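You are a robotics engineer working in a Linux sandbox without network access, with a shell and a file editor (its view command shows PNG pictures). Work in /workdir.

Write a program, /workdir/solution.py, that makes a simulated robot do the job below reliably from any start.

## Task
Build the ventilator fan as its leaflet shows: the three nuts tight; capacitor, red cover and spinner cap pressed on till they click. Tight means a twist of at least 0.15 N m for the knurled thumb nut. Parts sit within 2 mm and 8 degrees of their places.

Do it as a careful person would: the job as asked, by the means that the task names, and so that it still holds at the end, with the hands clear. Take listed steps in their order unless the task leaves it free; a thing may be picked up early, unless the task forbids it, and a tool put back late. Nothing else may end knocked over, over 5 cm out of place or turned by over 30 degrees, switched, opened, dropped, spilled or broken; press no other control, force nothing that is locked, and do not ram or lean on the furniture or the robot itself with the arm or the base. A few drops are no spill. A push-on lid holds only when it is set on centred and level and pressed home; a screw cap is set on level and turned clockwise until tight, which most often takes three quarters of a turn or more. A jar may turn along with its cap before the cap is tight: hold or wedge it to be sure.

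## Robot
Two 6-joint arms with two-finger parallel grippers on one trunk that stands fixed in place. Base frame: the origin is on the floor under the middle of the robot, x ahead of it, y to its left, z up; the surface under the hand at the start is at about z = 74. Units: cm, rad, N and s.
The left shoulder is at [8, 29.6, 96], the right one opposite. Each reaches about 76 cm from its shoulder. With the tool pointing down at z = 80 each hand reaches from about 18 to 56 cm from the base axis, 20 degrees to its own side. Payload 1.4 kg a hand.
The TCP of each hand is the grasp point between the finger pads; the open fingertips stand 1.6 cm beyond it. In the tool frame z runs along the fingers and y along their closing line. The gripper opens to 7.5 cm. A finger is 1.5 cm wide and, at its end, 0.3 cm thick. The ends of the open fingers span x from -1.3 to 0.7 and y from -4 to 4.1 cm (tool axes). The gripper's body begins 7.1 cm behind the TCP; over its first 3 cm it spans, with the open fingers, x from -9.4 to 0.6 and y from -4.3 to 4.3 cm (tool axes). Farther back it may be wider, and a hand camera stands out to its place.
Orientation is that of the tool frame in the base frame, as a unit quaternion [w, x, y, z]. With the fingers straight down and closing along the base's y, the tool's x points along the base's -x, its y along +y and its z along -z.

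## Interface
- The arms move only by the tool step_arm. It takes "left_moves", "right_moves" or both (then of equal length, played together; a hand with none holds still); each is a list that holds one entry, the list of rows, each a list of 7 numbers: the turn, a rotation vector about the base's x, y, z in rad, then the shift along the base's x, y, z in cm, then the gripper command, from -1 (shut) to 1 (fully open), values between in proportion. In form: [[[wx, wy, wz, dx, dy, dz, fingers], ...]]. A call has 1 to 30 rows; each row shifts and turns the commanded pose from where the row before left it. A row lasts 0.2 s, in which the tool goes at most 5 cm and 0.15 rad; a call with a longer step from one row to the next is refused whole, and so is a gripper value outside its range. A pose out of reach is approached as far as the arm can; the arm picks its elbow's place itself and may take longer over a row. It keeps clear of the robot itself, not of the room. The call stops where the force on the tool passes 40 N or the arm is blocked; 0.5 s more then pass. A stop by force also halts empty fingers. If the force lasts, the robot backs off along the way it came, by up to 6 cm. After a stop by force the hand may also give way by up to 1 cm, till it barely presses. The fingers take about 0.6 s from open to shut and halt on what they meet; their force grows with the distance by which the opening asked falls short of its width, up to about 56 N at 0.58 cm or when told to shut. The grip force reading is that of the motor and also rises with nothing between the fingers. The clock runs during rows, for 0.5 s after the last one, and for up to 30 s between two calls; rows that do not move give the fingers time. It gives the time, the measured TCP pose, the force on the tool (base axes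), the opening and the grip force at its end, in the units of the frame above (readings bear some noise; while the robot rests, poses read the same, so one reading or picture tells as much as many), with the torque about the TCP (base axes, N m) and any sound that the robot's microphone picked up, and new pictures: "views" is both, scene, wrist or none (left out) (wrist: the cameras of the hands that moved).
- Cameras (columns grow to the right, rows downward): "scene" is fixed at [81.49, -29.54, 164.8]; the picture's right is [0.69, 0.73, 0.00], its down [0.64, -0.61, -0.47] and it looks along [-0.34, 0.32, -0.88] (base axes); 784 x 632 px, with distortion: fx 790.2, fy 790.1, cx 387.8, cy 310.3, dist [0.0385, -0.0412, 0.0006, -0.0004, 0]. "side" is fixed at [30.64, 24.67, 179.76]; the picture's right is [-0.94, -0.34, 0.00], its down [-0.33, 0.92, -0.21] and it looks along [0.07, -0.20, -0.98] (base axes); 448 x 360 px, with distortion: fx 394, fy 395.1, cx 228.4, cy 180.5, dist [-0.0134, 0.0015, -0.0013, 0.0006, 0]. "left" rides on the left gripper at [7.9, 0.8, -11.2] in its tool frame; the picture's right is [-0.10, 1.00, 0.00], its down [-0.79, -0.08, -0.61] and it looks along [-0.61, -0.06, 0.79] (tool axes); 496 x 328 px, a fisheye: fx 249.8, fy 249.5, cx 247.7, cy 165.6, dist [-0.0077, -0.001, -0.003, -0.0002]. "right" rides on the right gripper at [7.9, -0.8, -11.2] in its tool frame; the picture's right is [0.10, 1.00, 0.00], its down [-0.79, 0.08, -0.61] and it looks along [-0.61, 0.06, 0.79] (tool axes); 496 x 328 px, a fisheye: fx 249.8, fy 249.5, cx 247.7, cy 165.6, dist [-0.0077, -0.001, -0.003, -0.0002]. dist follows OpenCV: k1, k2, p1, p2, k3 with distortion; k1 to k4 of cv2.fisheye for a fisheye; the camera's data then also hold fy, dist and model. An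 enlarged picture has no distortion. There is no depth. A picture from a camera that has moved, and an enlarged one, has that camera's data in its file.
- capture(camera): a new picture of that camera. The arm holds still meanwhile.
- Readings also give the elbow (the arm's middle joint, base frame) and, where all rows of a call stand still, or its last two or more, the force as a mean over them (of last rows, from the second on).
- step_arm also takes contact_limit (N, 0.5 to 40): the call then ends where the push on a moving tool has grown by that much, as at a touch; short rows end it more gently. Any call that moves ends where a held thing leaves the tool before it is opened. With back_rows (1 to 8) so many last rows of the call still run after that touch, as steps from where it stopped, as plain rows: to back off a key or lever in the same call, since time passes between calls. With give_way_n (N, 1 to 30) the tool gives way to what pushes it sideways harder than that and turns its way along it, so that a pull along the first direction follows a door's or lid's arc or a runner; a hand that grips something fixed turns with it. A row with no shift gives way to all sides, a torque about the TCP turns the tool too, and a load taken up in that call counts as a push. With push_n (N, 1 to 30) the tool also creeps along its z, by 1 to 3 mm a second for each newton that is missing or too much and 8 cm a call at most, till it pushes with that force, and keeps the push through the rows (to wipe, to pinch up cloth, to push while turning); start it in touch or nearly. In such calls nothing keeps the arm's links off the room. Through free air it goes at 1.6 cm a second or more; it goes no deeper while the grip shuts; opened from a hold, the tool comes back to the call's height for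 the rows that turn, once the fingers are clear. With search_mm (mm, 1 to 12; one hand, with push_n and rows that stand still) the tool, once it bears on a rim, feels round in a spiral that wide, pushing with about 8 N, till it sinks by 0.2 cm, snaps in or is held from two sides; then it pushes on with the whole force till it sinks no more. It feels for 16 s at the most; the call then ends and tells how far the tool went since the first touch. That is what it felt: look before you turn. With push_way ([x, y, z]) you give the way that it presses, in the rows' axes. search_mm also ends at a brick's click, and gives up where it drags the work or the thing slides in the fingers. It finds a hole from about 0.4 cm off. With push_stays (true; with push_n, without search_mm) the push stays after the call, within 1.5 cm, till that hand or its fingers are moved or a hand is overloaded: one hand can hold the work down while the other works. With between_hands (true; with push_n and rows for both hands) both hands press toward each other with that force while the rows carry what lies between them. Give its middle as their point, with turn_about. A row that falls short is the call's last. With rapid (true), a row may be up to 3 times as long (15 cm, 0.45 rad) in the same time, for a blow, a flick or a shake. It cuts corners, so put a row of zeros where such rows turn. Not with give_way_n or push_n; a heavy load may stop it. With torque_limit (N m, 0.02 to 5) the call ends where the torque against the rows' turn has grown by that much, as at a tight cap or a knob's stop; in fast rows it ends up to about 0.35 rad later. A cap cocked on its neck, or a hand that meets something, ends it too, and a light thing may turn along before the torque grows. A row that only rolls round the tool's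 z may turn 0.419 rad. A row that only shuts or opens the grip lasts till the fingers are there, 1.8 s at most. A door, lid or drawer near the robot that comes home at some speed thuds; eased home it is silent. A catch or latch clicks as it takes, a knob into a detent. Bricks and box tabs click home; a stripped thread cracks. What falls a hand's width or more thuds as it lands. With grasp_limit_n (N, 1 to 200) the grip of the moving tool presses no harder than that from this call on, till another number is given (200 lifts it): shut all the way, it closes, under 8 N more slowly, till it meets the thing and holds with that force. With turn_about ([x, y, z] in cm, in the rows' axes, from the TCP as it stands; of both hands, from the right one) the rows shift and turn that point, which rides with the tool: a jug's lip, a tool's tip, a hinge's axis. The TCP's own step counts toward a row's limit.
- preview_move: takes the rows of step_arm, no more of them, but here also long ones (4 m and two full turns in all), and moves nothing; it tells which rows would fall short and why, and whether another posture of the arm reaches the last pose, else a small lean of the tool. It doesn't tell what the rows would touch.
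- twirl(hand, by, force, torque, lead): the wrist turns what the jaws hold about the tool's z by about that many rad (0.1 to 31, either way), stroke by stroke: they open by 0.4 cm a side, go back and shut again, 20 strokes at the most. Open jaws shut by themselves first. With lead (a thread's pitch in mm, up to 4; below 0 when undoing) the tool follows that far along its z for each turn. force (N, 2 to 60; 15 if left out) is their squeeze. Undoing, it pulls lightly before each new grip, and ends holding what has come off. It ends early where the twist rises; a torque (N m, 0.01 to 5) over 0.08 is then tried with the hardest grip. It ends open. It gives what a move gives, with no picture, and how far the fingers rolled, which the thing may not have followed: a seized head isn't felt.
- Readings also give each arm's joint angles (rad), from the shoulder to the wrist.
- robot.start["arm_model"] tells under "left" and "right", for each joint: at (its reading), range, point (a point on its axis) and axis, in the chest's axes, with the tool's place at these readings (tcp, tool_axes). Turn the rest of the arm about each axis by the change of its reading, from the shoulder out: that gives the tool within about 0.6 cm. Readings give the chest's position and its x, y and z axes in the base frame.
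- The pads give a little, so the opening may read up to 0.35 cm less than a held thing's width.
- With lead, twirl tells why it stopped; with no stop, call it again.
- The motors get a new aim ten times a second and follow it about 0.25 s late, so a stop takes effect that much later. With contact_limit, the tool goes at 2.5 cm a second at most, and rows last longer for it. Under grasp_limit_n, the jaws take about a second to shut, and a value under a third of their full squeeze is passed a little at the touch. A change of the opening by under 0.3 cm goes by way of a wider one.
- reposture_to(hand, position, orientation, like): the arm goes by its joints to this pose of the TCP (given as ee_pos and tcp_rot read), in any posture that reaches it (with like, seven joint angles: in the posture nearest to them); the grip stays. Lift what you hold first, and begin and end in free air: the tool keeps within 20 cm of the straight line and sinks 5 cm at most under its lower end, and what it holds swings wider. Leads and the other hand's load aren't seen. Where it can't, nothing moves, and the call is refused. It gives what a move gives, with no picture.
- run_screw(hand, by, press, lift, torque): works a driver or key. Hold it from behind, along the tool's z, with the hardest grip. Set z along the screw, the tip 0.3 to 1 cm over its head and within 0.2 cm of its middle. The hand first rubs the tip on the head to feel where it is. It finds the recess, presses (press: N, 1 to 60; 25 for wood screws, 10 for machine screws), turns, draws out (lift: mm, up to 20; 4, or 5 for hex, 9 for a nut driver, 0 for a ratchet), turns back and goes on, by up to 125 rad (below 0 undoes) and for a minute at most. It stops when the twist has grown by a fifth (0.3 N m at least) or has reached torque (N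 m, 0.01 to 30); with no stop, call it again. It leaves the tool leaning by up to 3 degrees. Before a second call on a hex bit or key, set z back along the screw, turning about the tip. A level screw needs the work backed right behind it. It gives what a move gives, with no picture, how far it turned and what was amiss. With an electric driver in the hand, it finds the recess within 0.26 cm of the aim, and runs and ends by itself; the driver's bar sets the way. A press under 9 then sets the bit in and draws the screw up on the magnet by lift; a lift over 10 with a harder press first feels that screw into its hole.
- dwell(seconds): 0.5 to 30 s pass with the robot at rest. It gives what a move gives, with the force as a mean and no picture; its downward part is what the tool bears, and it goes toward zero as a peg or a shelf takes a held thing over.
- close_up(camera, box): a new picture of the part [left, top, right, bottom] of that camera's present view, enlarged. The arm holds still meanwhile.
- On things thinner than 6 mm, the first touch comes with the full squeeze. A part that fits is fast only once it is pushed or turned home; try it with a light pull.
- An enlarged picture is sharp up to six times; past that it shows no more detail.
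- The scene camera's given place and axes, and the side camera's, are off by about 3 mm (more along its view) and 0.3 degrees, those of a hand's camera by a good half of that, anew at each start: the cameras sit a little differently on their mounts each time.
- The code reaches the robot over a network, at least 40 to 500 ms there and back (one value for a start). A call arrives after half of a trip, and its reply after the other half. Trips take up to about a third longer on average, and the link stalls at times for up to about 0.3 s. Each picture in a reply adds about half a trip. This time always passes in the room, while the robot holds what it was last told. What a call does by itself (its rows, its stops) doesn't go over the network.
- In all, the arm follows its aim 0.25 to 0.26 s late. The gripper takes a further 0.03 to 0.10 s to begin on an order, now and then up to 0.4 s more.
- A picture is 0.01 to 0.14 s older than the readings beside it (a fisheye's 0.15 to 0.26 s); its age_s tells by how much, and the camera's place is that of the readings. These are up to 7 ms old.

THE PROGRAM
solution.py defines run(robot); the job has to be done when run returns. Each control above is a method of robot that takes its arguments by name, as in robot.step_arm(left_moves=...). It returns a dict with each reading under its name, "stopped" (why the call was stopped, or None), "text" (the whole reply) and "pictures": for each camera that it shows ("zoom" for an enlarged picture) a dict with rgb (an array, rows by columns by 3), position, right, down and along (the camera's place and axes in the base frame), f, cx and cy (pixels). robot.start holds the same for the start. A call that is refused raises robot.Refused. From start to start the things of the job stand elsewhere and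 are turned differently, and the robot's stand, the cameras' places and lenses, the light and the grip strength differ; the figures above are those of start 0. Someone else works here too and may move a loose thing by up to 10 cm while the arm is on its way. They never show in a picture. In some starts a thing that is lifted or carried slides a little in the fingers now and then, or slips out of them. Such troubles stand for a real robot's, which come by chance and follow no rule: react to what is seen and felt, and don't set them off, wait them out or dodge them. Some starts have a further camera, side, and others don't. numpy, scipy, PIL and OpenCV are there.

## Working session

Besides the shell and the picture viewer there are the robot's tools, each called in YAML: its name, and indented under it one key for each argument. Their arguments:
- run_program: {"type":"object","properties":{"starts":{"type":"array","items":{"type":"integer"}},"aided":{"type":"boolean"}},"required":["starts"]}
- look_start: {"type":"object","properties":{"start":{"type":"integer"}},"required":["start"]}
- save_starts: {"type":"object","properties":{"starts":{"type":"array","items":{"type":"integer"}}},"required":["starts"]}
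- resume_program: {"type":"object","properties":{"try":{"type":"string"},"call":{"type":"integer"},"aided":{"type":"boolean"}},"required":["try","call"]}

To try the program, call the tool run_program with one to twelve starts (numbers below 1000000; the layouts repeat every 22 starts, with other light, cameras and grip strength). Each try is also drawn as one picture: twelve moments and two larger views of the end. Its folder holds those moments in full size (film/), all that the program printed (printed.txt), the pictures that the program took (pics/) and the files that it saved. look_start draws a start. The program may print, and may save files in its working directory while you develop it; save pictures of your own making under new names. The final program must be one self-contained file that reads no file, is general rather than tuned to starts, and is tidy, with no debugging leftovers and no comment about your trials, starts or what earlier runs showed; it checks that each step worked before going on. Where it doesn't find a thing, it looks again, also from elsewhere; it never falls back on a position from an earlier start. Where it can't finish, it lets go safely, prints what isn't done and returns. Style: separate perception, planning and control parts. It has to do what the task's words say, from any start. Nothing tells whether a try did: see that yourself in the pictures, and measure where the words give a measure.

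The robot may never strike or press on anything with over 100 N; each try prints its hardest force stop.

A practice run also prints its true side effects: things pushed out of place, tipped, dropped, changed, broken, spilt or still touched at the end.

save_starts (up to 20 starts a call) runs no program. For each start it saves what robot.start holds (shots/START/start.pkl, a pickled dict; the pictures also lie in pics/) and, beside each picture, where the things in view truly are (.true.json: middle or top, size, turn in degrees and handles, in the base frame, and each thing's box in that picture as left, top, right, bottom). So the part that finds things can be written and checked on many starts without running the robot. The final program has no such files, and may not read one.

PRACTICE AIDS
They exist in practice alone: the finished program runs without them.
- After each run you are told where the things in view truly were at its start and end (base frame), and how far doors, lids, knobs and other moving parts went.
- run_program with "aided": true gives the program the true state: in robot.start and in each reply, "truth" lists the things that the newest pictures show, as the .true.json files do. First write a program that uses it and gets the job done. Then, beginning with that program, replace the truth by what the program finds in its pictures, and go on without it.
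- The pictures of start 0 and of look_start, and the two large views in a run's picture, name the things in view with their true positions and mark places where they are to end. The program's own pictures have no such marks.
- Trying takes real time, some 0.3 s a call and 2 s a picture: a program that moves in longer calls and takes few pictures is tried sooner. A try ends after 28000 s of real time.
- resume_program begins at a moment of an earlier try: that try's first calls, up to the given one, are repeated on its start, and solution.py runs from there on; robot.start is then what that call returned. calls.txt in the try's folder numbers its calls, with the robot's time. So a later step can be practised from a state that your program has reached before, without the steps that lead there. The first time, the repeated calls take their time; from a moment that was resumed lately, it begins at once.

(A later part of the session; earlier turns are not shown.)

run_program:
  starts: [110,114,115,116,117,118,119,121,122,123,125,128]
  aided: true

```text
start 110: the program crashed; ended at 130 s after 70 calls; force stops 0; side effects: vf capacitor is still touched; picture: runs/012_start110/film.png
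truly, at the start (base frame, cm): ventilator frame middle [48.7, 5.4, 77.3], turned -85.0 degrees; long distance tube middle [44.1, 23.8, 77.2], turned 116.0 degrees; long distance tube middle [36.3, 39.3, 76.0], turned 39.0 degrees; long distance tube middle [53.5, 38.4, 76.0], turned -97.0 degrees; red-sealed bearing middle [26.8, 1.7, 74.4], turned -151.0 degrees; red-sealed bearing middle [43.9, 40.8, 74.4], turned -86.0 degrees; small wound stator middle [38.8, -34.7, 75.9], turned -81.0 degrees; cage rotor middle [67.2, 35.0, 79.0], turned 93.0 degrees; nylon spacer middle [37.4, 10.3, 74.5], turned -52.0 degrees; three-eared end shield middle [53.1, -19.2, 75.4], turned -81.0 degrees; shaft collar middle [35.9, 16.8, 74.4], turned -13.0 degrees; fan propeller middle [64.9, 3.5, 75.1], turned -87.0 degrees; porcelain fuse carrier middle [38.4, -10.8, 75.0], turned 134.0 degrees; knurled thumb nut middle [55.5, 19.2, 75.9], turned -164.0 degrees; knurled thumb nut middle [49.4, 36.1, 74.7], turned -12.0 degrees; knurled thumb nut middle [69.1, 20.6, 74.7], turned 33.0 degrees
truly, at the end (base frame, cm): ventilator frame middle [38.8, -0.1, 77.3], turned -6.0 degrees; long distance tube middle [44.1, 23.8, 77.2], turned 116.0 degrees; long distance tube middle [36.3, 39.3, 76.0], turned 39.0 degrees; long distance tube middle [53.5, 38.4, 76.0], turned -97.0 degrees; red-sealed bearing middle [26.8, 1.7, 74.4], turned -151.0 degrees; red-sealed bearing middle [43.9, 40.8, 74.4], turned -86.0 degrees; small wound stator middle [38.8, -34.7, 75.9], turned -81.0 degrees; cage rotor middle [67.2, 35.0, 79.0], turned 93.0 degrees; nylon spacer middle [37.4, 10.3, 74.5], turned -52.0 degrees; three-eared end shield middle [53.1, -19.2, 75.4], turned -81.0 degrees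; shaft collar middle [35.9, 16.8, 74.4], turned -13.0 degrees; fan propeller middle [64.9, 3.5, 75.1], turned -87.0 degrees; porcelain fuse carrier middle [38.4, -10.8, 75.0], turned 134.0 degrees; knurled thumb nut middle [55.5, 19.2, 75.9], turned -164.0 degrees; knurled thumb nut middle [49.4, 36.1, 74.7], turned -12.0 degrees; knurled thumb nut middle [69.1, 20.6, 74.7], turned 33.0 degrees
Traceback (most recent call last):
  File "solution.py", line 2479, in run
    undone = Job(robot).build()
  File "solution.py", line 2472, in build
    if not self.attempt(self.fit, step, tries=8):
           ~~~~~~~~~~~~^^^^^^^^^^^^^^^^^^^^^^^^^
  File "solution.py", line 2461, in attempt
    work(*arguments)
    ~~~~^^^^^^^^^^^^
  File "solution.py", line 2539, in g
    n=_n[0];r=f(self,*a,**k);after(self,n,r,*a);return r
              ~^^^^^^^^^^^^^
  File "solution.py", line 2502, in g
    try: r=f(self,*a,**k)
           ~^^^^^^^^^^^^^
  File "solution.py", line 2413, in fit
    self.bring(step)
    ~~~~~~~~~~^^^^^^
  File "solution.py", line 2402, in bring
    fitter.set_in(errand)
    ~~~~~~~~~~~~~^^^^^^^^
  File "solution.py", line 2502, in g
    try: r=f(self,*a,**k)
           ~^^^^^^^^^^^^^
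  File "solution.py", line 2226, in set_in
    self.pass_gate(gate, height)
    ~~~~~~~~~~~~~~^^^^^^^^^^^^^^
  File "solution.py", line 2502, in g
    try: r=f(self,*a,**k)
           ~^^^^^^^^^^^^^
  File "solution.py", line 2210, in pass_gate
    if self.press_in() if self.step.clicks and gate == self.step.gates[-1] else self.lower(height):
       ~~~~~~~~~~~~~^^
  File "solution.py", line 2502, in g
    try: r=f(self,*a,**k)
           ~^^^^^^^^^^^^^
  File "solution.py", line 2197, in press_in
    self.arm.push(force, 2.4)
    ~~~~~~~~~~~~~^^^^^^^^^^^^
  File "solution.py", line 2539, in g
    n=_n[0];r=f(self,*a,**k);after(self,n,r,*a);return r
                             ~~~~~^^^^^^^^^^^^^
  File "solution.py", line 2543, in <lambda>
    _wrap(Arm,'push',lambda s,n,r,*a:say('  z %.2f'%s.tool[2,3],'F',s.arm.reading('ft_force')))
                                                                    ^^^^^
AttributeError: 'Arm' object has no attribute 'arm'. Did you mean: 'aim'?

start 114: the program crashed; ended at 128 s after 86 calls; force stops 0; side effects: vf capacitor is still touched; picture: runs/012_start114/film.png
truly, at the start (base frame, cm): ventilator frame middle [30.5, -7.2, 77.3], turned 106.0 degrees; long distance tube middle [39.0, 5.4, 76.0], turned 56.0 degrees; long distance tube middle [57.8, -14.0, 76.0], turned 124.0 degrees; long distance tube middle [45.4, -17.7, 76.0], turned -65.0 degrees; red-sealed bearing middle [51.9, 1.2, 74.4], turned 89.0 degrees; red-sealed bearing middle [47.9, 0.4, 74.4], turned 175.0 degrees; small wound stator middle [35.6, -30.3, 75.9], turned 22.0 degrees; cage rotor middle [67.7, 8.3, 79.0], turned 2.0 degrees; nylon spacer middle [33.3, 7.6, 74.5], turned -23.0 degrees; three-eared end shield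 middle [60.7, -32.1, 75.4], turned -168.0 degrees; shaft collar middle [39.8, 26.4, 74.4], turned 148.0 degrees; fan propeller middle [65.3, -5.2, 75.1], turned -90.0 degrees; porcelain fuse carrier middle [36.1, 19.3, 75.0], turned -114.0 degrees; knurled thumb nut middle [51.1, 18.7, 75.9], turned 37.0 degrees; knurled thumb nut middle [52.5, -12.9, 74.7], turned -65.0 degrees; knurled thumb nut middle [50.5, 8.0, 75.9], turned -116.0 degrees
truly, at the end (base frame, cm): ventilator frame middle [34.3, -3.8, 77.3], turned 166.0 degrees; long distance tube middle [39.0, 5.4, 76.0], turned 56.0 degrees; long distance tube middle [57.8, -14.0, 76.0], turned 124.0 degrees; long distance tube middle [45.4, -17.7, 76.0], turned -65.0 degrees; red-sealed bearing middle [51.9, 1.2, 74.4], turned 89.0 degrees; red-sealed bearing middle [47.9, 0.4, 74.4], turned 175.0 degrees; small wound stator middle [35.6, -30.3, 75.9], turned 22.0 degrees; cage rotor middle [67.7, 8.3, 79.0], turned 2.0 degrees; nylon spacer middle [33.3, 7.6, 74.5], turned -23.0 degrees; three-eared end shield middle [60.7, -32.1, 75.4], turned -168.0 degrees; shaft collar middle [39.8, 26.4, 74.4], turned 148.0 degrees; fan propeller middle [65.3, -5.2, 75.1], turned -90.0 degrees; porcelain fuse carrier middle [36.1, 19.3, 75.0], turned -114.0 degrees; knurled thumb nut middle [51.1, 18.7, 75.9], turned 37.0 degrees; knurled thumb nut middle [52.5, -12.9, 74.7], turned -65.0 degrees; knurled thumb nut middle [50.5, 8.0, 75.9], turned -116.0 degrees
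Traceback (most recent call last):
  File "solution.py", line 2479, in run
    undone = Job(robot).build()
  File "solution.py", line 2472, in build
    if not self.attempt(self.fit, step, tries=8):
           ~~~~~~~~~~~~^^^^^^^^^^^^^^^^^^^^^^^^^
  File "solution.py", line 2461, in attempt
    work(*arguments)
    ~~~~^^^^^^^^^^^^
  File "solution.py", line 2539, in g
    n=_n[0];r=f(self,*a,**k);after(self,n,r,*a);return r
              ~^^^^^^^^^^^^^
  File "solution.py", line 2502, in g
    try: r=f(self,*a,**k)
           ~^^^^^^^^^^^^^
  File "solution.py", line 2413, in fit
    self.bring(step)
    ~~~~~~~~~~^^^^^^
  File "solution.py", line 2402, in bring
    fitter.set_in(errand)
    ~~~~~~~~~~~~~^^^^^^^^
  File "solution.py", line 2502, in g
    try: r=f(self,*a,**k)
           ~^^^^^^^^^^^^^
  File "solution.py", line 2226, in set_in
    self.pass_gate(gate, height)
    ~~~~~~~~~~~~~~^^^^^^^^^^^^^^
  File "solution.py", line 2502, in g
    try: r=f(self,*a,**k)
           ~^^^^^^^^^^^^^
  File "solution.py", line 2210, in pass_gate
    if self.press_in() if self.step.clicks and gate == self.step.gates[-1] else self.lower(height):
       ~~~~~~~~~~~~~^^
  File "solution.py", line 2502, in g
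    try: r=f(self,*a,**k)
           ~^^^^^^^^^^^^^
  File "solution.py", line 2197, in press_in
    self.arm.push(force, 2.4)
    ~~~~~~~~~~~~~^^^^^^^^^^^^
  File "solution.py", line 2539, in g
    n=_n[0];r=f(self,*a,**k);after(self,n,r,*a);return r
                             ~~~~~^^^^^^^^^^^^^
  File "solution.py", line 2543, in <lambda>
    _wrap(Arm,'push',lambda s,n,r,*a:say('  z %.2f'%s.tool[2,3],'F',s.arm.reading('ft_force')))
                                                                    ^^^^^
AttributeError: 'Arm' object has no attribute 'arm'. Did you mean: 'aim'?

start 115: the program crashed; ended at 185 s after 102 calls; force stops 0; side effects: vf capacitor is still touched; picture: runs/012_start115/film.png
truly, at the start (base frame, cm): ventilator frame middle [44.6, -4.4, 77.3], turned 36.0 degrees; long distance tube middle [60.3, 8.5, 76.0], turned 165.0 degrees; long distance tube middle [36.6, 32.0, 76.0], turned 29.0 degrees; long distance tube middle [70.6, 26.8, 76.0], turned 81.0 degrees; red-sealed bearing middle [30.1, 0.9, 74.4], turned -93.0 degrees; red-sealed bearing middle [32.2, 19.2, 74.4], turned -51.0 degrees; small wound stator middle [48.9, -29.2, 75.9], turned 87.0 degrees; cage rotor middle [49.4, 32.7, 79.0], turned 173.0 degrees; nylon spacer middle [42.8, 26.1, 75.7], turned 124.0 degrees; three-eared end shield middle [64.3, -14.4, 75.4], turned -82.0 degrees; shaft collar middle [62.0, 33.0, 74.4], turned 156.0 degrees; fan propeller middle [65.3, -0.2, 75.1], turned -90.0 degrees; porcelain fuse carrier middle [61.6, 27.2, 76.2], turned -114.0 degrees; knurled thumb nut middle [54.4, 15.6, 75.9], turned 139.0 degrees; knurled thumb nut middle [37.8, 15.6, 74.7], turned -137.0 degrees; knurled thumb nut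 middle [38.4, -19.3, 74.7], turned 180.0 degrees
truly, at the end (base frame, cm): ventilator frame middle [35.5, 0.4, 77.3], turned -4.0 degrees; long distance tube middle [60.3, 8.5, 76.0], turned 165.0 degrees; long distance tube middle [36.6, 32.0, 76.0], turned 29.0 degrees; long distance tube middle [70.6, 26.8, 76.0], turned 81.0 degrees; red-sealed bearing middle [32.2, -13.6, 74.4], turned -122.0 degrees; red-sealed bearing middle [32.2, 19.2, 74.4], turned -51.0 degrees; small wound stator middle [48.9, -29.2, 75.9], turned 87.0 degrees; cage rotor middle [49.4, 32.7, 79.0], turned 173.0 degrees; nylon spacer middle [42.8, 26.1, 75.7], turned 124.0 degrees; three-eared end shield middle [64.3, -14.4, 75.4], turned -82.0 degrees; shaft collar middle [62.0, 33.0, 74.4], turned 156.0 degrees; fan propeller middle [65.3, -0.2, 75.1], turned -90.0 degrees; porcelain fuse carrier middle [61.6, 27.2, 76.2], turned -114.0 degrees; knurled thumb nut middle [54.4, 15.6, 75.9], turned 139.0 degrees; knurled thumb nut middle [37.8, 15.6, 74.7], turned -137.0 degrees; knurled thumb nut middle [38.4, -19.3, 74.7], turned 180.0 degrees
Traceback (most recent call last):
  File "solution.py", line 2479, in run
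    undone = Job(robot).build()
  File "solution.py", line 2472, in build
    if not self.attempt(self.fit, step, tries=8):
           ~~~~~~~~~~~~^^^^^^^^^^^^^^^^^^^^^^^^^
  File "solution.py", line 2461, in attempt
    work(*arguments)
    ~~~~^^^^^^^^^^^^
  File "solution.py", line 2539, in g
    n=_n[0];r=f(self,*a,**k);after(self,n,r,*a);return r
              ~^^^^^^^^^^^^^
  File "solution.py", line 2502, in g
    try: r=f(self,*a,**k)
           ~^^^^^^^^^^^^^
  File "solution.py", line 2413, in fit
    self.bring(step)
    ~~~~~~~~~~^^^^^^
  File "solution.py", line 2402, in bring
    fitter.set_in(errand)
    ~~~~~~~~~~~~~^^^^^^^^
  File "solution.py", line 2502, in g
    try: r=f(self,*a,**k)
           ~^^^^^^^^^^^^^
  File "solution.py", line 2226, in set_in
    self.pass_gate(gate, height)
    ~~~~~~~~~~~~~~^^^^^^^^^^^^^^
  File "solution.py", line 2502, in g
    try: r=f(self,*a,**k)
           ~^^^^^^^^^^^^^
  File "solution.py", line 2210, in pass_gate
    if self.press_in() if self.step.clicks and gate == self.step.gates[-1] else self.lower(height):
       ~~~~~~~~~~~~~^^
  File "solution.py", line 2502, in g
    try: r=f(self,*a,**k)
           ~^^^^^^^^^^^^^
  File "solution.py", line 2197, in press_in
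    self.arm.push(force, 2.4)
    ~~~~~~~~~~~~~^^^^^^^^^^^^
  File "solution.py", line 2539, in g
    n=_n[0];r=f(self,*a,**k);after(self,n,r,*a);return r
                             ~~~~~^^^^^^^^^^^^^
  File "solution.py", line 2543, in <lambda>
    _wrap(Arm,'push',lambda s,n,r,*a:say('  z %.2f'%s.tool[2,3],'F',s.arm.reading('ft_force')))
                                                                    ^^^^^
AttributeError: 'Arm' object has no attribute 'arm'. Did you mean: 'aim'?

start 116: the program ran to its end; ended at 64 s after 122 calls; force stops 0; side effects: none; picture: runs/012_start116/film.png
truly, at the start (base frame, cm): ventilator frame middle [31.7, -7.0, 77.3], turned -130.0 degrees; long distance tube middle [64.6, 13.9, 77.2], turned -126.0 degrees; long distance tube middle [47.4, 26.2, 76.0], turned 78.0 degrees; long distance tube middle [54.3, -18.0, 76.0], turned 17.0 degrees; red-sealed bearing middle [63.9, 3.3, 74.4], turned -34.0 degrees; red-sealed bearing middle [47.3, 3.5, 74.4], turned 38.0 degrees; small wound stator middle [31.9, -28.1, 75.9], turned 64.0 degrees; cage rotor middle [64.7, 24.9, 79.0], turned -153.0 degrees; nylon spacer middle [31.2, 21.6, 74.5], turned -169.0 degrees; three-eared end shield middle [49.7, -32.1, 75.4], turned 91.0 degrees; shaft collar middle [51.9, 3.8, 74.4], turned 135.0 degrees; fan propeller middle [57.9, -7.1, 75.1], turned 171.0 degrees; porcelain fuse carrier middle [50.4, 29.7, 75.0], turned 156.0 degrees; knurled thumb nut middle [61.1, 30.3, 74.7], turned 20.0 degrees; knurled thumb nut middle [56.6, 26.6, 74.7], turned 154.0 degrees; knurled thumb nut middle [38.6, 29.6, 74.7], turned -112.0 degrees
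truly, at the end (base frame, cm): ventilator frame middle [31.7, -7.0, 77.3], turned -130.0 degrees; long distance tube middle [64.6, 13.9, 77.2], turned -126.0 degrees; long distance tube middle [47.4, 26.2, 76.0], turned 78.0 degrees; long distance tube middle [54.3, -18.0, 76.0], turned 17.0 degrees; red-sealed bearing middle [63.9, 3.3, 74.4], turned -34.0 degrees; red-sealed bearing middle [47.3, 3.5, 74.4], turned 38.0 degrees; small wound stator middle [31.9, -28.1, 75.9], turned 64.0 degrees; cage rotor middle [64.7, 24.9, 79.0], turned -153.0 degrees; nylon spacer middle [31.2, 21.6, 74.5], turned -169.0 degrees; three-eared end shield middle [49.7, -32.1, 75.4], turned 91.0 degrees; shaft collar middle [51.9, 3.8, 74.4], turned 135.0 degrees; fan propeller middle [57.9, -7.1, 75.1], turned 171.0 degrees; porcelain fuse carrier middle [50.4, 29.7, 75.0], turned 156.0 degrees; knurled thumb nut middle [61.1, 30.3, 74.7], turned 20.0 degrees; knurled thumb nut middle [56.6, 26.6, 74.7], turned 154.0 degrees; knurled thumb nut middle [38.6, 29.6, 74.7], turned -112.0 degrees
Setback: the frame or the board is not to be seen.
Setback: the frame is not to be seen.
Setback: the frame is not to be seen.
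Setback: the frame is not to be seen.
Setback: the frame is not to be seen.
Setback: the frame is not to be seen.
Setback: the frame is not to be seen.
Setback: the frame is not to be seen.
Setback: the frame is not to be seen.
Setback: the frame is not to be seen.
Setback: the frame is not to be seen.
Setback: the frame is not to be seen.
Not done: capacitor, fuse carrier, red cover, tube, tube, tube, bearing, stator, rotor, nylon spacer, bearing, end shield, nut, nut, nut, collar, propeller, spinner cap.

start 117: the program crashed; ended at 209 s after 112 calls; force stops 0; side effects: vf capacitor is still touched; picture: runs/012_start117/film.png
truly, at the start (base frame, cm): ventilator frame middle [46.6, -11.6, 77.3], turned -6.0 degrees; long distance tube middle [39.7, 20.1, 77.2], turned -162.0 degrees; long distance tube middle [45.0, 4.2, 76.0], turned -82.0 degrees; long distance tube middle [57.4, 14.2, 77.2], turned 31.0 degrees; red-sealed bearing middle [33.5, -1.7, 74.4], turned 68.0 degrees; red-sealed bearing middle [50.9, 28.5, 74.4], turned -105.0 degrees; small wound stator middle [47.0, -42.9, 75.9], turned 108.0 degrees; cage rotor middle [36.3, 12.5, 79.0], turned -23.0 degrees; nylon spacer middle [34.8, 21.4, 74.5], turned 129.0 degrees; three-eared end shield middle [63.0, -32.1, 75.4], turned 145.0 degrees; shaft collar middle [57.1, 26.0, 74.4], turned -22.0 degrees; fan propeller middle [64.2, -0.6, 75.1], turned 95.0 degrees; porcelain fuse carrier middle [65.6, 22.0, 76.2], turned -174.0 degrees; knurled thumb nut middle [33.0, -10.3, 74.7], turned 133.0 degrees; knurled thumb nut middle [45.9, 28.3, 74.7], turned 114.0 degrees; knurled thumb nut middle [68.1, 18.5, 74.7], turned 41.0 degrees
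truly, at the end (base frame, cm): ventilator frame middle [33.0, -0.2, 77.3], turned -46.0 degrees; long distance tube middle [39.7, 20.1, 77.2], turned -162.0 degrees; long distance tube middle [45.0, 4.2, 76.0], turned -82.0 degrees; long distance tube middle [57.4, 14.2, 77.2], turned 31.0 degrees; red-sealed bearing middle [37.8, -26.0, 74.4], turned 23.0 degrees; red-sealed bearing middle [50.9, 28.5, 74.4], turned -105.0 degrees; small wound stator middle [47.0, -42.9, 75.9], turned 108.0 degrees; cage rotor middle [36.3, 12.5, 79.0], turned -23.0 degrees; nylon spacer middle [34.8, 21.4, 74.5], turned 129.0 degrees; three-eared end shield middle [63.0, -32.1, 75.4], turned 145.0 degrees; shaft collar middle [57.1, 26.0, 74.4], turned -22.0 degrees; fan propeller middle [64.2, -0.6, 75.1], turned 95.0 degrees; porcelain fuse carrier middle [65.6, 22.0, 76.2], turned -174.0 degrees; knurled thumb nut middle [45.3, -27.4, 74.7], turned 87.0 degrees; knurled thumb nut middle [45.9, 28.3, 74.7], turned 114.0 degrees; knurled thumb nut middle [68.1, 18.5, 74.7], turned 41.0 degrees
Traceback (most recent call last):
  File "solution.py", line 2479, in run
    undone = Job(robot).build()
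  File "solution.py", line 2472, in build
    if not self.attempt(self.fit, step, tries=8):
           ~~~~~~~~~~~~^^^^^^^^^^^^^^^^^^^^^^^^^
  File "solution.py", line 2461, in attempt
    work(*arguments)
    ~~~~^^^^^^^^^^^^
  File "solution.py", line 2539, in g
    n=_n[0];r=f(self,*a,**k);after(self,n,r,*a);return r
              ~^^^^^^^^^^^^^
  File "solution.py", line 2502, in g
    try: r=f(self,*a,**k)
           ~^^^^^^^^^^^^^
  File "solution.py", line 2413, in fit
    self.bring(step)
    ~~~~~~~~~~^^^^^^
  File "solution.py", line 2402, in bring
    fitter.set_in(errand)
    ~~~~~~~~~~~~~^^^^^^^^
  File "solution.py", line 2502, in g
    try: r=f(self,*a,**k)
           ~^^^^^^^^^^^^^
  File "solution.py", line 2226, in set_in
    self.pass_gate(gate, height)
    ~~~~~~~~~~~~~~^^^^^^^^^^^^^^
  File "solution.py", line 2502, in g
    try: r=f(self,*a,**k)
           ~^^^^^^^^^^^^^
  File "solution.py", line 2210, in pass_gate
    if self.press_in() if self.step.clicks and gate == self.step.gates[-1] else self.lower(height):
       ~~~~~~~~~~~~~^^
  File "solution.py", line 2502, in g
    try: r=f(self,*a,**k)
           ~^^^^^^^^^^^^^
  File "solution.py", line 2197, in press_in
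    self.arm.push(force, 2.4)
    ~~~~~~~~~~~~~^^^^^^^^^^^^
  File "solution.py", line 2539, in g
    n=_n[0];r=f(self,*a,**k);after(self,n,r,*a);return r
                             ~~~~~^^^^^^^^^^^^^
  File "solution.py", line 2543, in <lambda>
    _wrap(Arm,'push',lambda s,n,r,*a:say('  z %.2f'%s.tool[2,3],'F',s.arm.reading('ft_force')))
                                                                    ^^^^^
AttributeError: 'Arm' object has no attribute 'arm'. Did you mean: 'aim'?

start 118: the program crashed; ended at 170 s after 103 calls; force stops 0; side effects: vf capacitor is still touched; picture: runs/012_start118/film.png
truly, at the start (base frame, cm): ventilator frame middle [49.3, -6.6, 77.3], turned -92.0 degrees; long distance tube middle [50.6, 30.0, 76.0], turned -145.0 degrees; long distance tube middle [35.2, 22.1, 76.0], turned 94.0 degrees; long distance tube middle [54.5, 28.9, 76.0], turned 66.0 degrees; red-sealed bearing middle [27.2, -2.8, 74.4], turned -67.0 degrees; red-sealed bearing middle [51.9, 21.2, 75.6], turned -13.0 degrees; small wound stator middle [23.6, -20.0, 75.9], turned -144.0 degrees; cage rotor middle [42.3, 8.4, 80.2], turned -54.0 degrees; nylon spacer middle [70.3, 11.7, 74.5], turned -50.0 degrees; three-eared end shield middle [43.5, -38.1, 75.4], turned 159.0 degrees; shaft collar middle [64.5, 27.1, 74.4], turned 37.0 degrees; fan propeller middle [64.9, -4.6, 75.1], turned -92.0 degrees; porcelain fuse carrier middle [55.6, 6.0, 76.2], turned 12.0 degrees; knurled thumb nut middle [64.1, 19.1, 75.9], turned -2.0 degrees; knurled thumb nut middle [38.4, -17.6, 74.7], turned -166.0 degrees; knurled thumb nut middle [35.4, 10.7, 74.7], turned 175.0 degrees
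truly, at the end (base frame, cm): ventilator frame middle [32.9, -0.4, 77.3], turned -34.0 degrees; long distance tube middle [50.6, 30.0, 76.0], turned -145.0 degrees; long distance tube middle [35.2, 22.1, 76.0], turned 94.0 degrees; long distance tube middle [54.5, 28.9, 76.0], turned 66.0 degrees; red-sealed bearing middle [35.6, -25.0, 74.4], turned -112.0 degrees; red-sealed bearing middle [51.9, 21.2, 75.6], turned -13.0 degrees; small wound stator middle [23.6, -20.0, 75.9], turned -144.0 degrees; cage rotor middle [42.3, 8.4, 80.2], turned -54.0 degrees; nylon spacer middle [70.3, 11.7, 74.5], turned -50.0 degrees; three-eared end shield middle [43.5, -38.1, 75.4], turned 159.0 degrees; shaft collar middle [64.5, 27.1, 74.4], turned 37.0 degrees; fan propeller middle [64.9, -4.6, 75.1], turned -92.0 degrees; porcelain fuse carrier middle [55.6, 6.0, 76.2], turned 12.0 degrees; knurled thumb nut middle [64.1, 19.1, 75.9], turned -2.0 degrees; knurled thumb nut middle [38.4, -17.6, 74.7], turned -166.0 degrees; knurled thumb nut middle [35.4, 10.7, 74.7], turned 175.0 degrees
Traceback (most recent call last):
  File "solution.py", line 2479, in run
    undone = Job(robot).build()
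  File "solution.py", line 2472, in build
    if not self.attempt(self.fit, step, tries=8):
           ~~~~~~~~~~~~^^^^^^^^^^^^^^^^^^^^^^^^^
  File "solution.py", line 2461, in attempt
    work(*arguments)
    ~~~~^^^^^^^^^^^^
  File "solution.py", line 2539, in g
    n=_n[0];r=f(self,*a,**k);after(self,n,r,*a);return r
              ~^^^^^^^^^^^^^
  File "solution.py", line 2502, in g
    try: r=f(self,*a,**k)
           ~^^^^^^^^^^^^^
  File "solution.py", line 2413, in fit
    self.bring(step)
    ~~~~~~~~~~^^^^^^
  File "solution.py", line 2402, in bring
    fitter.set_in(errand)
    ~~~~~~~~~~~~~^^^^^^^^
  File "solution.py", line 2502, in g
    try: r=f(self,*a,**k)
           ~^^^^^^^^^^^^^
  File "solution.py", line 2226, in set_in
    self.pass_gate(gate, height)
    ~~~~~~~~~~~~~~^^^^^^^^^^^^^^
  File "solution.py", line 2502, in g
    try: r=f(self,*a,**k)
           ~^^^^^^^^^^^^^
  File "solution.py", line 2210, in pass_gate
    if self.press_in() if self.step.clicks and gate == self.step.gates[-1] else self.lower(height):
       ~~~~~~~~~~~~~^^
  File "solution.py", line 2502, in g
    try: r=f(self,*a,**k)
           ~^^^^^^^^^^^^^
  File "solution.py", line 2197, in press_in
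    self.arm.push(force, 2.4)
    ~~~~~~~~~~~~~^^^^^^^^^^^^
  File "solution.py", line 2539, in g
    n=_n[0];r=f(self,*a,**k);after(self,n,r,*a);return r
                             ~~~~~^^^^^^^^^^^^^
  File "solution.py", line 2543, in <lambda>
    _wrap(Arm,'push',lambda s,n,r,*a:say('  z %.2f'%s.tool[2,3],'F',s.arm.reading('ft_force')))
                                                                    ^^^^^
AttributeError: 'Arm' object has no attribute 'arm'. Did you mean: 'aim'?

start 119: the program crashed; ended at 240 s after 144 calls; force stops 0; side effects: vf capacitor is still touched; picture: runs/012_start119/film.png
truly, at the start (base frame, cm): ventilator frame middle [49.2, -7.6, 77.3], turned -86.0 degrees; long distance tube middle [62.5, 12.1, 77.2], turned 167.0 degrees; long distance tube middle [68.9, 15.9, 76.0], turned -5.0 degrees; long distance tube middle [53.4, 24.9, 76.0], turned -36.0 degrees; red-sealed bearing middle [47.3, 35.9, 74.4], turned 114.0 degrees; red-sealed bearing middle [34.9, 3.8, 74.4], turned -70.0 degrees; small wound stator middle [28.7, -25.6, 75.9], turned 54.0 degrees; cage rotor middle [46.5, 26.2, 79.0], turned 103.0 degrees; nylon spacer middle [27.8, 10.8, 74.5], turned 53.0 degrees; three-eared end shield middle [56.6, -27.5, 75.4], turned 105.0 degrees; shaft collar middle [56.9, 28.0, 74.4], turned -87.0 degrees; fan propeller middle [65.2, -7.7, 75.1], turned -90.0 degrees; porcelain fuse carrier middle [69.8, -19.4, 75.0], turned -34.0 degrees; knurled thumb nut middle [36.0, 21.9, 74.7], turned -137.0 degrees; knurled thumb nut middle [68.6, 12.3, 74.7], turned -174.0 degrees; knurled thumb nut middle [35.0, -7.7, 74.7], turned 122.0 degrees
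truly, at the end (base frame, cm): ventilator frame middle [35.7, -0.4, 77.3], turned -26.0 degrees; long distance tube middle [62.5, 12.1, 77.2], turned 167.0 degrees; long distance tube middle [68.9, 15.9, 76.0], turned -5.0 degrees; long distance tube middle [53.4, 24.9, 76.0], turned -36.0 degrees; red-sealed bearing middle [47.3, 35.9, 74.4], turned 114.0 degrees; red-sealed bearing middle [37.0, 30.4, 74.4], turned -9.0 degrees; small wound stator middle [28.7, -25.6, 75.9], turned 54.0 degrees; cage rotor middle [46.5, 26.2, 79.0], turned 103.0 degrees; nylon spacer middle [27.8, 10.8, 74.5], turned 53.0 degrees; three-eared end shield middle [56.6, -27.5, 75.4], turned 105.0 degrees; shaft collar middle [56.9, 28.0, 74.4], turned -87.0 degrees; fan propeller middle [65.2, -7.7, 75.1], turned -90.0 degrees; porcelain fuse carrier middle [69.8, -19.4, 75.0], turned -34.0 degrees; knurled thumb nut middle [36.0, 21.9, 74.7], turned -137.0 degrees; knurled thumb nut middle [68.6, 12.3, 74.7], turned -174.0 degrees; knurled thumb nut middle [34.3, -15.9, 74.7], turned 106.0 degrees
Traceback (most recent call last):
  File "solution.py", line 2479, in run
    undone = Job(robot).build()
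  File "solution.py", line 2472, in build
    if not self.attempt(self.fit, step, tries=8):
           ~~~~~~~~~~~~^^^^^^^^^^^^^^^^^^^^^^^^^
  File "solution.py", line 2461, in attempt
    work(*arguments)
    ~~~~^^^^^^^^^^^^
  File "solution.py", line 2539, in g
    n=_n[0];r=f(self,*a,**k);after(self,n,r,*a);return r
              ~^^^^^^^^^^^^^
  File "solution.py", line 2502, in g
    try: r=f(self,*a,**k)
           ~^^^^^^^^^^^^^
  File "solution.py", line 2413, in fit
    self.bring(step)
    ~~~~~~~~~~^^^^^^
  File "solution.py", line 2402, in bring
    fitter.set_in(errand)
    ~~~~~~~~~~~~~^^^^^^^^
  File "solution.py", line 2502, in g
    try: r=f(self,*a,**k)
           ~^^^^^^^^^^^^^
  File "solution.py", line 2226, in set_in
    self.pass_gate(gate, height)
    ~~~~~~~~~~~~~~^^^^^^^^^^^^^^
  File "solution.py", line 2502, in g
    try: r=f(self,*a,**k)
           ~^^^^^^^^^^^^^
  File "solution.py", line 2210, in pass_gate
    if self.press_in() if self.step.clicks and gate == self.step.gates[-1] else self.lower(height):
       ~~~~~~~~~~~~~^^
  File "solution.py", line 2502, in g
    try: r=f(self,*a,**k)
           ~^^^^^^^^^^^^^
  File "solution.py", line 2197, in press_in
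    self.arm.push(force, 2.4)
    ~~~~~~~~~~~~~^^^^^^^^^^^^
  File "solution.py", line 2539, in g
    n=_n[0];r=f(self,*a,**k);after(self,n,r,*a);return r
                             ~~~~~^^^^^^^^^^^^^
  File "solution.py", line 2543, in <lambda>
    _wrap(Arm,'push',lambda s,n,r,*a:say('  z %.2f'%s.tool[2,3],'F',s.arm.reading('ft_force')))
                                                                    ^^^^^
AttributeError: 'Arm' object has no attribute 'arm'. Did you mean: 'aim'?

start 121: the program crashed; ended at 136 s after 88 calls; force stops 0; side effects: vf capacitor is still touched; picture: runs/012_start121/film.png
truly, at the start (base frame, cm): ventilator frame middle [49.3, -8.0, 77.3], turned -90.0 degrees; long distance tube middle [65.5, 18.2, 77.2], turned -106.0 degrees; long distance tube middle [53.0, 6.0, 76.0], turned -170.0 degrees; long distance tube middle [46.3, 30.6, 76.0], turned 157.0 degrees; red-sealed bearing middle [50.7, 21.4, 75.6], turned 28.0 degrees; red-sealed bearing middle [33.9, -6.1, 74.4], turned 67.0 degrees; small wound stator middle [35.7, -22.2, 75.9], turned 146.0 degrees; cage rotor middle [32.1, 12.2, 79.0], turned 90.0 degrees; nylon spacer middle [32.4, 8.0, 74.5], turned 99.0 degrees; three-eared end shield middle [54.5, -35.3, 75.4], turned 145.0 degrees; shaft collar middle [41.3, 3.4, 74.4], turned -33.0 degrees; fan propeller middle [65.3, -5.0, 75.1], turned -89.0 degrees; porcelain fuse carrier middle [68.3, 10.0, 74.6], turned 81.0 degrees; knurled thumb nut middle [64.9, 4.0, 74.7], turned -153.0 degrees; knurled thumb nut middle [34.5, 26.7, 74.7], turned -1.0 degrees; knurled thumb nut middle [60.4, 27.2, 74.7], turned 52.0 degrees
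truly, at the end (base frame, cm): ventilator frame middle [33.1, -3.3, 77.3], turned -30.0 degrees; long distance tube middle [65.5, 18.2, 77.2], turned -106.0 degrees; long distance tube middle [53.0, 6.0, 76.0], turned -170.0 degrees; long distance tube middle [46.3, 30.6, 76.0], turned 157.0 degrees; red-sealed bearing middle [50.7, 21.4, 75.6], turned 28.0 degrees; red-sealed bearing middle [45.6, -23.9, 74.4], turned 38.0 degrees; small wound stator middle [35.7, -22.2, 75.9], turned 146.0 degrees; cage rotor middle [32.1, 12.2, 79.0], turned 90.0 degrees; nylon spacer middle [32.4, 8.0, 74.5], turned 99.0 degrees; three-eared end shield middle [54.5, -35.3, 75.4], turned 145.0 degrees; shaft collar middle [41.3, 3.4, 74.4], turned -33.0 degrees; fan propeller middle [65.3, -5.0, 75.1], turned -89.0 degrees; porcelain fuse carrier middle [68.3, 10.0, 74.6], turned 81.0 degrees; knurled thumb nut middle [64.9, 4.0, 74.7], turned -153.0 degrees; knurled thumb nut middle [34.5, 26.7, 74.7], turned -1.0 degrees; knurled thumb nut middle [60.4, 27.2, 74.7], turned 52.0 degrees
Traceback (most recent call last):
  File "solution.py", line 2479, in run
    undone = Job(robot).build()
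  File "solution.py", line 2472, in build
    if not self.attempt(self.fit, step, tries=8):
           ~~~~~~~~~~~~^^^^^^^^^^^^^^^^^^^^^^^^^
  File "solution.py", line 2461, in attempt
    work(*arguments)
    ~~~~^^^^^^^^^^^^
  File "solution.py", line 2539, in g
    n=_n[0];r=f(self,*a,**k);after(self,n,r,*a);return r
              ~^^^^^^^^^^^^^
  File "solution.py", line 2502, in g
    try: r=f(self,*a,**k)
           ~^^^^^^^^^^^^^
  File "solution.py", line 2413, in fit
    self.bring(step)
    ~~~~~~~~~~^^^^^^
  File "solution.py", line 2402, in bring
    fitter.set_in(errand)
    ~~~~~~~~~~~~~^^^^^^^^
  File "solution.py", line 2502, in g
    try: r=f(self,*a,**k)
           ~^^^^^^^^^^^^^
  File "solution.py", line 2226, in set_in
    self.pass_gate(gate, height)
    ~~~~~~~~~~~~~~^^^^^^^^^^^^^^
  File "solution.py", line 2502, in g
    try: r=f(self,*a,**k)
           ~^^^^^^^^^^^^^
  File "solution.py", line 2210, in pass_gate
    if self.press_in() if self.step.clicks and gate == self.step.gates[-1] else self.lower(height):
       ~~~~~~~~~~~~~^^
  File "solution.py", line 2502, in g
    try: r=f(self,*a,**k)
           ~^^^^^^^^^^^^^
  File "solution.py", line 2197, in press_in
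    self.arm.push(force, 2.4)
    ~~~~~~~~~~~~~^^^^^^^^^^^^
  File "solution.py", line 2539, in g
    n=_n[0];r=f(self,*a,**k);after(self,n,r,*a);return r
                             ~~~~~^^^^^^^^^^^^^
  File "solution.py", line 2543, in <lambda>
    _wrap(Arm,'push',lambda s,n,r,*a:say('  z %.2f'%s.tool[2,3],'F',s.arm.reading('ft_force')))
                                                                    ^^^^^
AttributeError: 'Arm' object has no attribute 'arm'. Did you mean: 'aim'?

start 122: the program crashed; ended at 222 s after 133 calls; force stops 0; side effects: vf capacitor is still touched; picture: runs/012_start122/film.png
truly, at the start (base frame, cm): ventilator frame middle [49.2, -0.9, 77.3], turned -179.0 degrees; long distance tube middle [33.5, 18.1, 76.0], turned -19.0 degrees; long distance tube middle [52.6, 22.5, 77.2], turned 140.0 degrees; long distance tube middle [36.1, 30.3, 76.0], turned -97.0 degrees; red-sealed bearing middle [27.9, 22.7, 74.4], turned 67.0 degrees; red-sealed bearing middle [36.8, 35.0, 74.4], turned -8.0 degrees; small wound stator middle [28.6, 1.2, 75.9], turned 102.0 degrees; cage rotor middle [44.6, 40.7, 79.0], turned -69.0 degrees; nylon spacer middle [53.6, 42.6, 74.5], turned 6.0 degrees; three-eared end shield middle [58.1, -21.3, 75.4], turned -5.0 degrees; shaft collar middle [62.9, 18.8, 75.6], turned 102.0 degrees; fan propeller middle [65.3, 4.7, 75.1], turned -90.0 degrees; porcelain fuse carrier middle [68.9, 16.1, 75.0], turned 19.0 degrees; knurled thumb nut middle [53.4, 10.2, 74.7], turned 162.0 degrees; knurled thumb nut middle [31.8, 10.7, 74.7], turned 104.0 degrees; knurled thumb nut middle [45.5, 15.6, 74.7], turned -118.0 degrees
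truly, at the end (base frame, cm): ventilator frame middle [35.6, -0.3, 77.3], turned -180.0 degrees; long distance tube middle [33.5, 18.1, 76.0], turned -19.0 degrees; long distance tube middle [52.6, 22.5, 77.2], turned 140.0 degrees; long distance tube middle [36.1, 30.3, 76.0], turned -97.0 degrees; red-sealed bearing middle [27.9, 22.7, 74.4], turned 67.0 degrees; red-sealed bearing middle [36.8, 35.0, 74.4], turned -8.0 degrees; small wound stator middle [34.3, -17.3, 75.9], turned 72.0 degrees; cage rotor middle [44.6, 40.7, 79.0], turned -69.0 degrees; nylon spacer middle [53.6, 42.6, 74.5], turned 6.0 degrees; three-eared end shield middle [58.1, -21.3, 75.4], turned -5.0 degrees; shaft collar middle [62.9, 18.8, 75.6], turned 102.0 degrees; fan propeller middle [65.3, 4.7, 75.1], turned -90.0 degrees; porcelain fuse carrier middle [68.9, 16.1, 75.0], turned 19.0 degrees; knurled thumb nut middle [53.4, 10.2, 74.7], turned 162.0 degrees; knurled thumb nut middle [31.8, 10.7, 74.7], turned 104.0 degrees; knurled thumb nut middle [45.5, 15.6, 74.7], turned -118.0 degrees
Traceback (most recent call last):
  File "solution.py", line 2479, in run
    undone = Job(robot).build()
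  File "solution.py", line 2472, in build
    if not self.attempt(self.fit, step, tries=8):
           ~~~~~~~~~~~~^^^^^^^^^^^^^^^^^^^^^^^^^
  File "solution.py", line 2461, in attempt
    work(*arguments)
    ~~~~^^^^^^^^^^^^
  File "solution.py", line 2539, in g
    n=_n[0];r=f(self,*a,**k);after(self,n,r,*a);return r
              ~^^^^^^^^^^^^^
  File "solution.py", line 2502, in g
    try: r=f(self,*a,**k)
           ~^^^^^^^^^^^^^
  File "solution.py", line 2413, in fit
    self.bring(step)
    ~~~~~~~~~~^^^^^^
  File "solution.py", line 2402, in bring
    fitter.set_in(errand)
    ~~~~~~~~~~~~~^^^^^^^^
  File "solution.py", line 2502, in g
    try: r=f(self,*a,**k)
           ~^^^^^^^^^^^^^
  File "solution.py", line 2226, in set_in
    self.pass_gate(gate, height)
    ~~~~~~~~~~~~~~^^^^^^^^^^^^^^
  File "solution.py", line 2502, in g
    try: r=f(self,*a,**k)
           ~^^^^^^^^^^^^^
  File "solution.py", line 2210, in pass_gate
    if self.press_in() if self.step.clicks and gate == self.step.gates[-1] else self.lower(height):
       ~~~~~~~~~~~~~^^
  File "solution.py", line 2502, in g
    try: r=f(self,*a,**k)
           ~^^^^^^^^^^^^^
  File "solution.py", line 2197, in press_in
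    self.arm.push(force, 2.4)
    ~~~~~~~~~~~~~^^^^^^^^^^^^
  File "solution.py", line 2539, in g
    n=_n[0];r=f(self,*a,**k);after(self,n,r,*a);return r
                             ~~~~~^^^^^^^^^^^^^
  File "solution.py", line 2543, in <lambda>
    _wrap(Arm,'push',lambda s,n,r,*a:say('  z %.2f'%s.tool[2,3],'F',s.arm.reading('ft_force')))
                                                                    ^^^^^
AttributeError: 'Arm' object has no attribute 'arm'. Did you mean: 'aim'?

start 123: the program crashed; ended at 180 s after 104 calls; force stops 0; side effects: vf capacitor is still touched; picture: runs/012_start123/film.png
truly, at the start (base frame, cm): ventilator frame middle [50.0, -6.6, 77.3], turned -89.0 degrees; long distance tube middle [38.4, 1.7, 76.0], turned -144.0 degrees; long distance tube middle [62.7, 29.6, 76.0], turned 5.0 degrees; long distance tube middle [42.7, 4.6, 76.0], turned -10.0 degrees; red-sealed bearing middle [33.1, 2.6, 74.4], turned -163.0 degrees; red-sealed bearing middle [72.9, 18.0, 74.4], turned -6.0 degrees; small wound stator middle [24.0, -16.0, 75.9], turned 83.0 degrees; cage rotor middle [38.0, -6.4, 79.0], turned 61.0 degrees; nylon spacer middle [62.6, 4.0, 74.5], turned 170.0 degrees; three-eared end shield middle [50.4, -36.2, 75.4], turned -155.0 degrees; shaft collar middle [24.2, -4.1, 74.4], turned 154.0 degrees; fan propeller middle [65.3, -5.3, 75.1], turned -90.0 degrees; porcelain fuse carrier middle [59.4, 21.2, 76.2], turned -167.0 degrees; knurled thumb nut middle [56.5, 7.8, 75.9], turned 97.0 degrees; knurled thumb nut middle [53.2, 26.6, 74.7], turned -64.0 degrees; knurled thumb nut middle [41.2, 15.3, 75.9], turned 79.0 degrees
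truly, at the end (base frame, cm): ventilator frame middle [31.0, 3.7, 77.3], turned -49.0 degrees; long distance tube middle [34.5, -15.4, 76.0], turned -160.0 degrees; long distance tube middle [62.7, 29.6, 76.0], turned 5.0 degrees; long distance tube middle [42.7, 4.6, 76.0], turned -10.0 degrees; red-sealed bearing middle [35.8, -22.9, 74.4], turned 152.0 degrees; red-sealed bearing middle [72.9, 18.0, 74.4], turned -6.0 degrees; small wound stator middle [24.0, -16.0, 75.9], turned 83.0 degrees; cage rotor middle [38.0, -6.4, 79.0], turned 61.0 degrees; nylon spacer middle [62.6, 4.0, 74.5], turned 170.0 degrees; three-eared end shield middle [50.4, -36.2, 75.4], turned -155.0 degrees; shaft collar middle [24.2, -4.1, 74.4], turned 154.0 degrees; fan propeller middle [65.3, -5.3, 75.1], turned -90.0 degrees; porcelain fuse carrier middle [59.4, 21.2, 76.2], turned -167.0 degrees; knurled thumb nut middle [56.5, 7.8, 75.9], turned 97.0 degrees; knurled thumb nut middle [53.2, 26.6, 74.7], turned -64.0 degrees; knurled thumb nut middle [41.2, 15.3, 75.9], turned 79.0 degrees
Traceback (most recent call last):
  File "solution.py", line 2479, in run
    undone = Job(robot).build()
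  File "solution.py", line 2472, in build
    if not self.attempt(self.fit, step, tries=8):
           ~~~~~~~~~~~~^^^^^^^^^^^^^^^^^^^^^^^^^
  File "solution.py", line 2461, in attempt
    work(*arguments)
    ~~~~^^^^^^^^^^^^
  File "solution.py", line 2539, in g
    n=_n[0];r=f(self,*a,**k);after(self,n,r,*a);return r
              ~^^^^^^^^^^^^^
  File "solution.py", line 2502, in g
    try: r=f(self,*a,**k)
           ~^^^^^^^^^^^^^
  File "solution.py", line 2413, in fit
    self.bring(step)
    ~~~~~~~~~~^^^^^^
  File "solution.py", line 2402, in bring
    fitter.set_in(errand)
    ~~~~~~~~~~~~~^^^^^^^^
  File "solution.py", line 2502, in g
    try: r=f(self,*a,**k)
           ~^^^^^^^^^^^^^
  File "solution.py", line 2226, in set_in
    self.pass_gate(gate, height)
    ~~~~~~~~~~~~~~^^^^^^^^^^^^^^
  File "solution.py", line 2502, in g
    try: r=f(self,*a,**k)
           ~^^^^^^^^^^^^^
  File "solution.py", line 2210, in pass_gate
    if self.press_in() if self.step.clicks and gate == self.step.gates[-1] else self.lower(height):
       ~~~~~~~~~~~~~^^
  File "solution.py", line 2502, in g
    try: r=f(self,*a,**k)
           ~^^^^^^^^^^^^^
  File "solution.py", line 2197, in press_in
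    self.arm.push(force, 2.4)
    ~~~~~~~~~~~~~^^^^^^^^^^^^
  File "solution.py", line 2539, in g
    n=_n[0];r=f(self,*a,**k);after(self,n,r,*a);return r
                             ~~~~~^^^^^^^^^^^^^
  File "solution.py", line 2543, in <lambda>
    _wrap(Arm,'push',lambda s,n,r,*a:say('  z %.2f'%s.tool[2,3],'F',s.arm.reading('ft_force')))
                                                                    ^^^^^
AttributeError: 'Arm' object has no attribute 'arm'. Did you mean: 'aim'?

start 125: the program crashed; ended at 178 s after 106 calls; force stops 0; side effects: vf capacitor is still touched; picture: runs/012_start125/film.png
truly, at the start (base frame, cm): ventilator frame middle [49.3, -8.0, 77.3], turned -90.0 degrees; long distance tube middle [45.1, 20.2, 77.2], turned -14.0 degrees; long distance tube middle [61.2, 23.5, 77.2], turned -98.0 degrees; long distance tube middle [42.0, 4.1, 76.0], turned -84.0 degrees; red-sealed bearing middle [45.6, 6.0, 74.4], turned 51.0 degrees; red-sealed bearing middle [52.5, 4.2, 74.4], turned 77.0 degrees; small wound stator middle [34.5, -18.0, 75.9], turned 120.0 degrees; cage rotor middle [35.3, 7.6, 79.0], turned 105.0 degrees; nylon spacer middle [28.0, 11.7, 74.5], turned -45.0 degrees; three-eared end shield middle [62.3, -23.9, 75.4], turned -100.0 degrees; shaft collar middle [56.9, 30.0, 74.4], turned 2.0 degrees; fan propeller middle [64.6, -3.2, 75.1], turned -91.0 degrees; porcelain fuse carrier middle [55.0, 25.3, 74.6], turned -76.0 degrees; knurled thumb nut middle [69.4, 21.6, 74.7], turned 163.0 degrees; knurled thumb nut middle [51.5, 14.6, 75.9], turned 111.0 degrees; knurled thumb nut middle [34.2, -6.9, 74.7], turned -142.0 degrees
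truly, at the end (base frame, cm): ventilator frame middle [35.1, -4.6, 77.3], turned -110.0 degrees; long distance tube middle [45.1, 20.2, 77.2], turned -14.0 degrees; long distance tube middle [61.2, 23.5, 77.2], turned -98.0 degrees; long distance tube middle [42.0, 4.1, 76.0], turned -84.0 degrees; red-sealed bearing middle [45.6, 6.0, 74.4], turned 51.0 degrees; red-sealed bearing middle [52.5, 4.2, 74.4], turned 77.0 degrees; small wound stator middle [34.5, -18.0, 75.9], turned 120.0 degrees; cage rotor middle [35.3, 7.6, 79.0], turned 105.0 degrees; nylon spacer middle [28.0, 11.7, 74.5], turned -45.0 degrees; three-eared end shield middle [62.3, -23.9, 75.4], turned -100.0 degrees; shaft collar middle [56.9, 30.0, 74.4], turned 2.0 degrees; fan propeller middle [64.6, -3.2, 75.1], turned -91.0 degrees; porcelain fuse carrier middle [55.0, 25.3, 74.6], turned -76.0 degrees; knurled thumb nut middle [69.4, 21.6, 74.7], turned 163.0 degrees; knurled thumb nut middle [51.5, 14.6, 75.9], turned 111.0 degrees; knurled thumb nut middle [42.1, -23.4, 74.7], turned -172.0 degrees
Traceback (most recent call last):
  File "solution.py", line 2479, in run
    undone = Job(robot).build()
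  File "solution.py", line 2472, in build
    if not self.attempt(self.fit, step, tries=8):
           ~~~~~~~~~~~~^^^^^^^^^^^^^^^^^^^^^^^^^
  File "solution.py", line 2461, in attempt
    work(*arguments)
    ~~~~^^^^^^^^^^^^
  File "solution.py", line 2539, in g
    n=_n[0];r=f(self,*a,**k);after(self,n,r,*a);return r
              ~^^^^^^^^^^^^^
  File "solution.py", line 2502, in g
    try: r=f(self,*a,**k)
           ~^^^^^^^^^^^^^
  File "solution.py", line 2413, in fit
    self.bring(step)
    ~~~~~~~~~~^^^^^^
  File "solution.py", line 2402, in bring
    fitter.set_in(errand)
    ~~~~~~~~~~~~~^^^^^^^^
  File "solution.py", line 2502, in g
    try: r=f(self,*a,**k)
           ~^^^^^^^^^^^^^
  File "solution.py", line 2226, in set_in
    self.pass_gate(gate, height)
    ~~~~~~~~~~~~~~^^^^^^^^^^^^^^
  File "solution.py", line 2502, in g
    try: r=f(self,*a,**k)
           ~^^^^^^^^^^^^^
  File "solution.py", line 2210, in pass_gate
    if self.press_in() if self.step.clicks and gate == self.step.gates[-1] else self.lower(height):
       ~~~~~~~~~~~~~^^
  File "solution.py", line 2502, in g
    try: r=f(self,*a,**k)
           ~^^^^^^^^^^^^^
  File "solution.py", line 2197, in press_in
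    self.arm.push(force, 2.4)
    ~~~~~~~~~~~~~^^^^^^^^^^^^
  File "solution.py", line 2539, in g
    n=_n[0];r=f(self,*a,**k);after(self,n,r,*a);return r
                             ~~~~~^^^^^^^^^^^^^
  File "solution.py", line 2543, in <lambda>
    _wrap(Arm,'push',lambda s,n,r,*a:say('  z %.2f'%s.tool[2,3],'F',s.arm.reading('ft_force')))
                                                                    ^^^^^
AttributeError: 'Arm' object has no attribute 'arm'. Did you mean: 'aim'?

start 128: the program crashed; ended at 166 s after 99 calls; force stops 0; side effects: vf capacitor is still touched; picture: runs/012_start128/film.png
truly, at the start (base frame, cm): ventilator frame middle [47.6, -3.9, 77.3], turned -8.0 degrees; long distance tube middle [56.9, 5.3, 74.6], turned -2.0 degrees; long distance tube middle [64.2, -14.0, 76.0], turned -106.0 degrees; long distance tube middle [40.9, 26.5, 74.6], turned 180.0 degrees; red-sealed bearing middle [34.0, 6.8, 74.4], turned -166.0 degrees; red-sealed bearing middle [24.6, 4.8, 74.4], turned 157.0 degrees; small wound stator middle [33.6, -34.9, 75.9], turned -103.0 degrees; cage rotor middle [50.0, 28.3, 79.0], turned 99.0 degrees; nylon spacer middle [49.1, -16.4, 74.5], turned -121.0 degrees; three-eared end shield middle [51.8, -29.1, 75.4], turned 129.0 degrees; shaft collar middle [64.5, 19.9, 75.6], turned -2.0 degrees; fan propeller middle [65.3, -5.2, 75.1], turned -90.0 degrees; porcelain fuse carrier middle [42.1, 21.2, 76.2], turned 40.0 degrees; knurled thumb nut middle [60.7, 27.1, 74.7], turned 62.0 degrees; knurled thumb nut middle [52.3, 12.0, 75.9], turned 102.0 degrees; knurled thumb nut middle [53.7, 17.7, 75.9], turned 112.0 degrees
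truly, at the end (base frame, cm): ventilator frame middle [32.7, -4.0, 77.3], turned -28.0 degrees; long distance tube middle [56.9, 5.3, 74.6], turned -2.0 degrees; long distance tube middle [64.2, -14.0, 76.0], turned -106.0 degrees; long distance tube middle [40.9, 26.5, 74.6], turned 180.0 degrees; red-sealed bearing middle [34.0, 6.8, 74.4], turned -166.0 degrees; red-sealed bearing middle [24.6, 4.8, 74.4], turned 157.0 degrees; small wound stator middle [33.6, -34.9, 75.9], turned -103.0 degrees; cage rotor middle [50.0, 28.3, 79.0], turned 99.0 degrees; nylon spacer middle [49.1, -16.4, 74.5], turned -121.0 degrees; three-eared end shield middle [51.8, -29.1, 75.4], turned 129.0 degrees; shaft collar middle [64.5, 19.9, 75.6], turned -2.0 degrees; fan propeller middle [65.3, -5.2, 75.1], turned -90.0 degrees; porcelain fuse carrier middle [42.1, 21.2, 76.2], turned 40.0 degrees; knurled thumb nut middle [60.7, 27.1, 74.7], turned 62.0 degrees; knurled thumb nut middle [52.3, 12.0, 75.9], turned 102.0 degrees; knurled thumb nut middle [53.7, 17.7, 75.9], turned 112.0 degrees
Traceback (most recent call last):
  File "solution.py", line 2479, in run
    undone = Job(robot).build()
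  File "solution.py", line 2472, in build
    if not self.attempt(self.fit, step, tries=8):
           ~~~~~~~~~~~~^^^^^^^^^^^^^^^^^^^^^^^^^
  File "solution.py", line 2461, in attempt
    work(*arguments)
    ~~~~^^^^^^^^^^^^
  File "solution.py", line 2539, in g
    n=_n[0];r=f(self,*a,**k);after(self,n,r,*a);return r
              ~^^^^^^^^^^^^^
  File "solution.py", line 2502, in g
    try: r=f(self,*a,**k)
           ~^^^^^^^^^^^^^
  File "solution.py", line 2413, in fit
    self.bring(step)
    ~~~~~~~~~~^^^^^^
  File "solution.py", line 2402, in bring
    fitter.set_in(errand)
    ~~~~~~~~~~~~~^^^^^^^^
  File "solution.py", line 2502, in g
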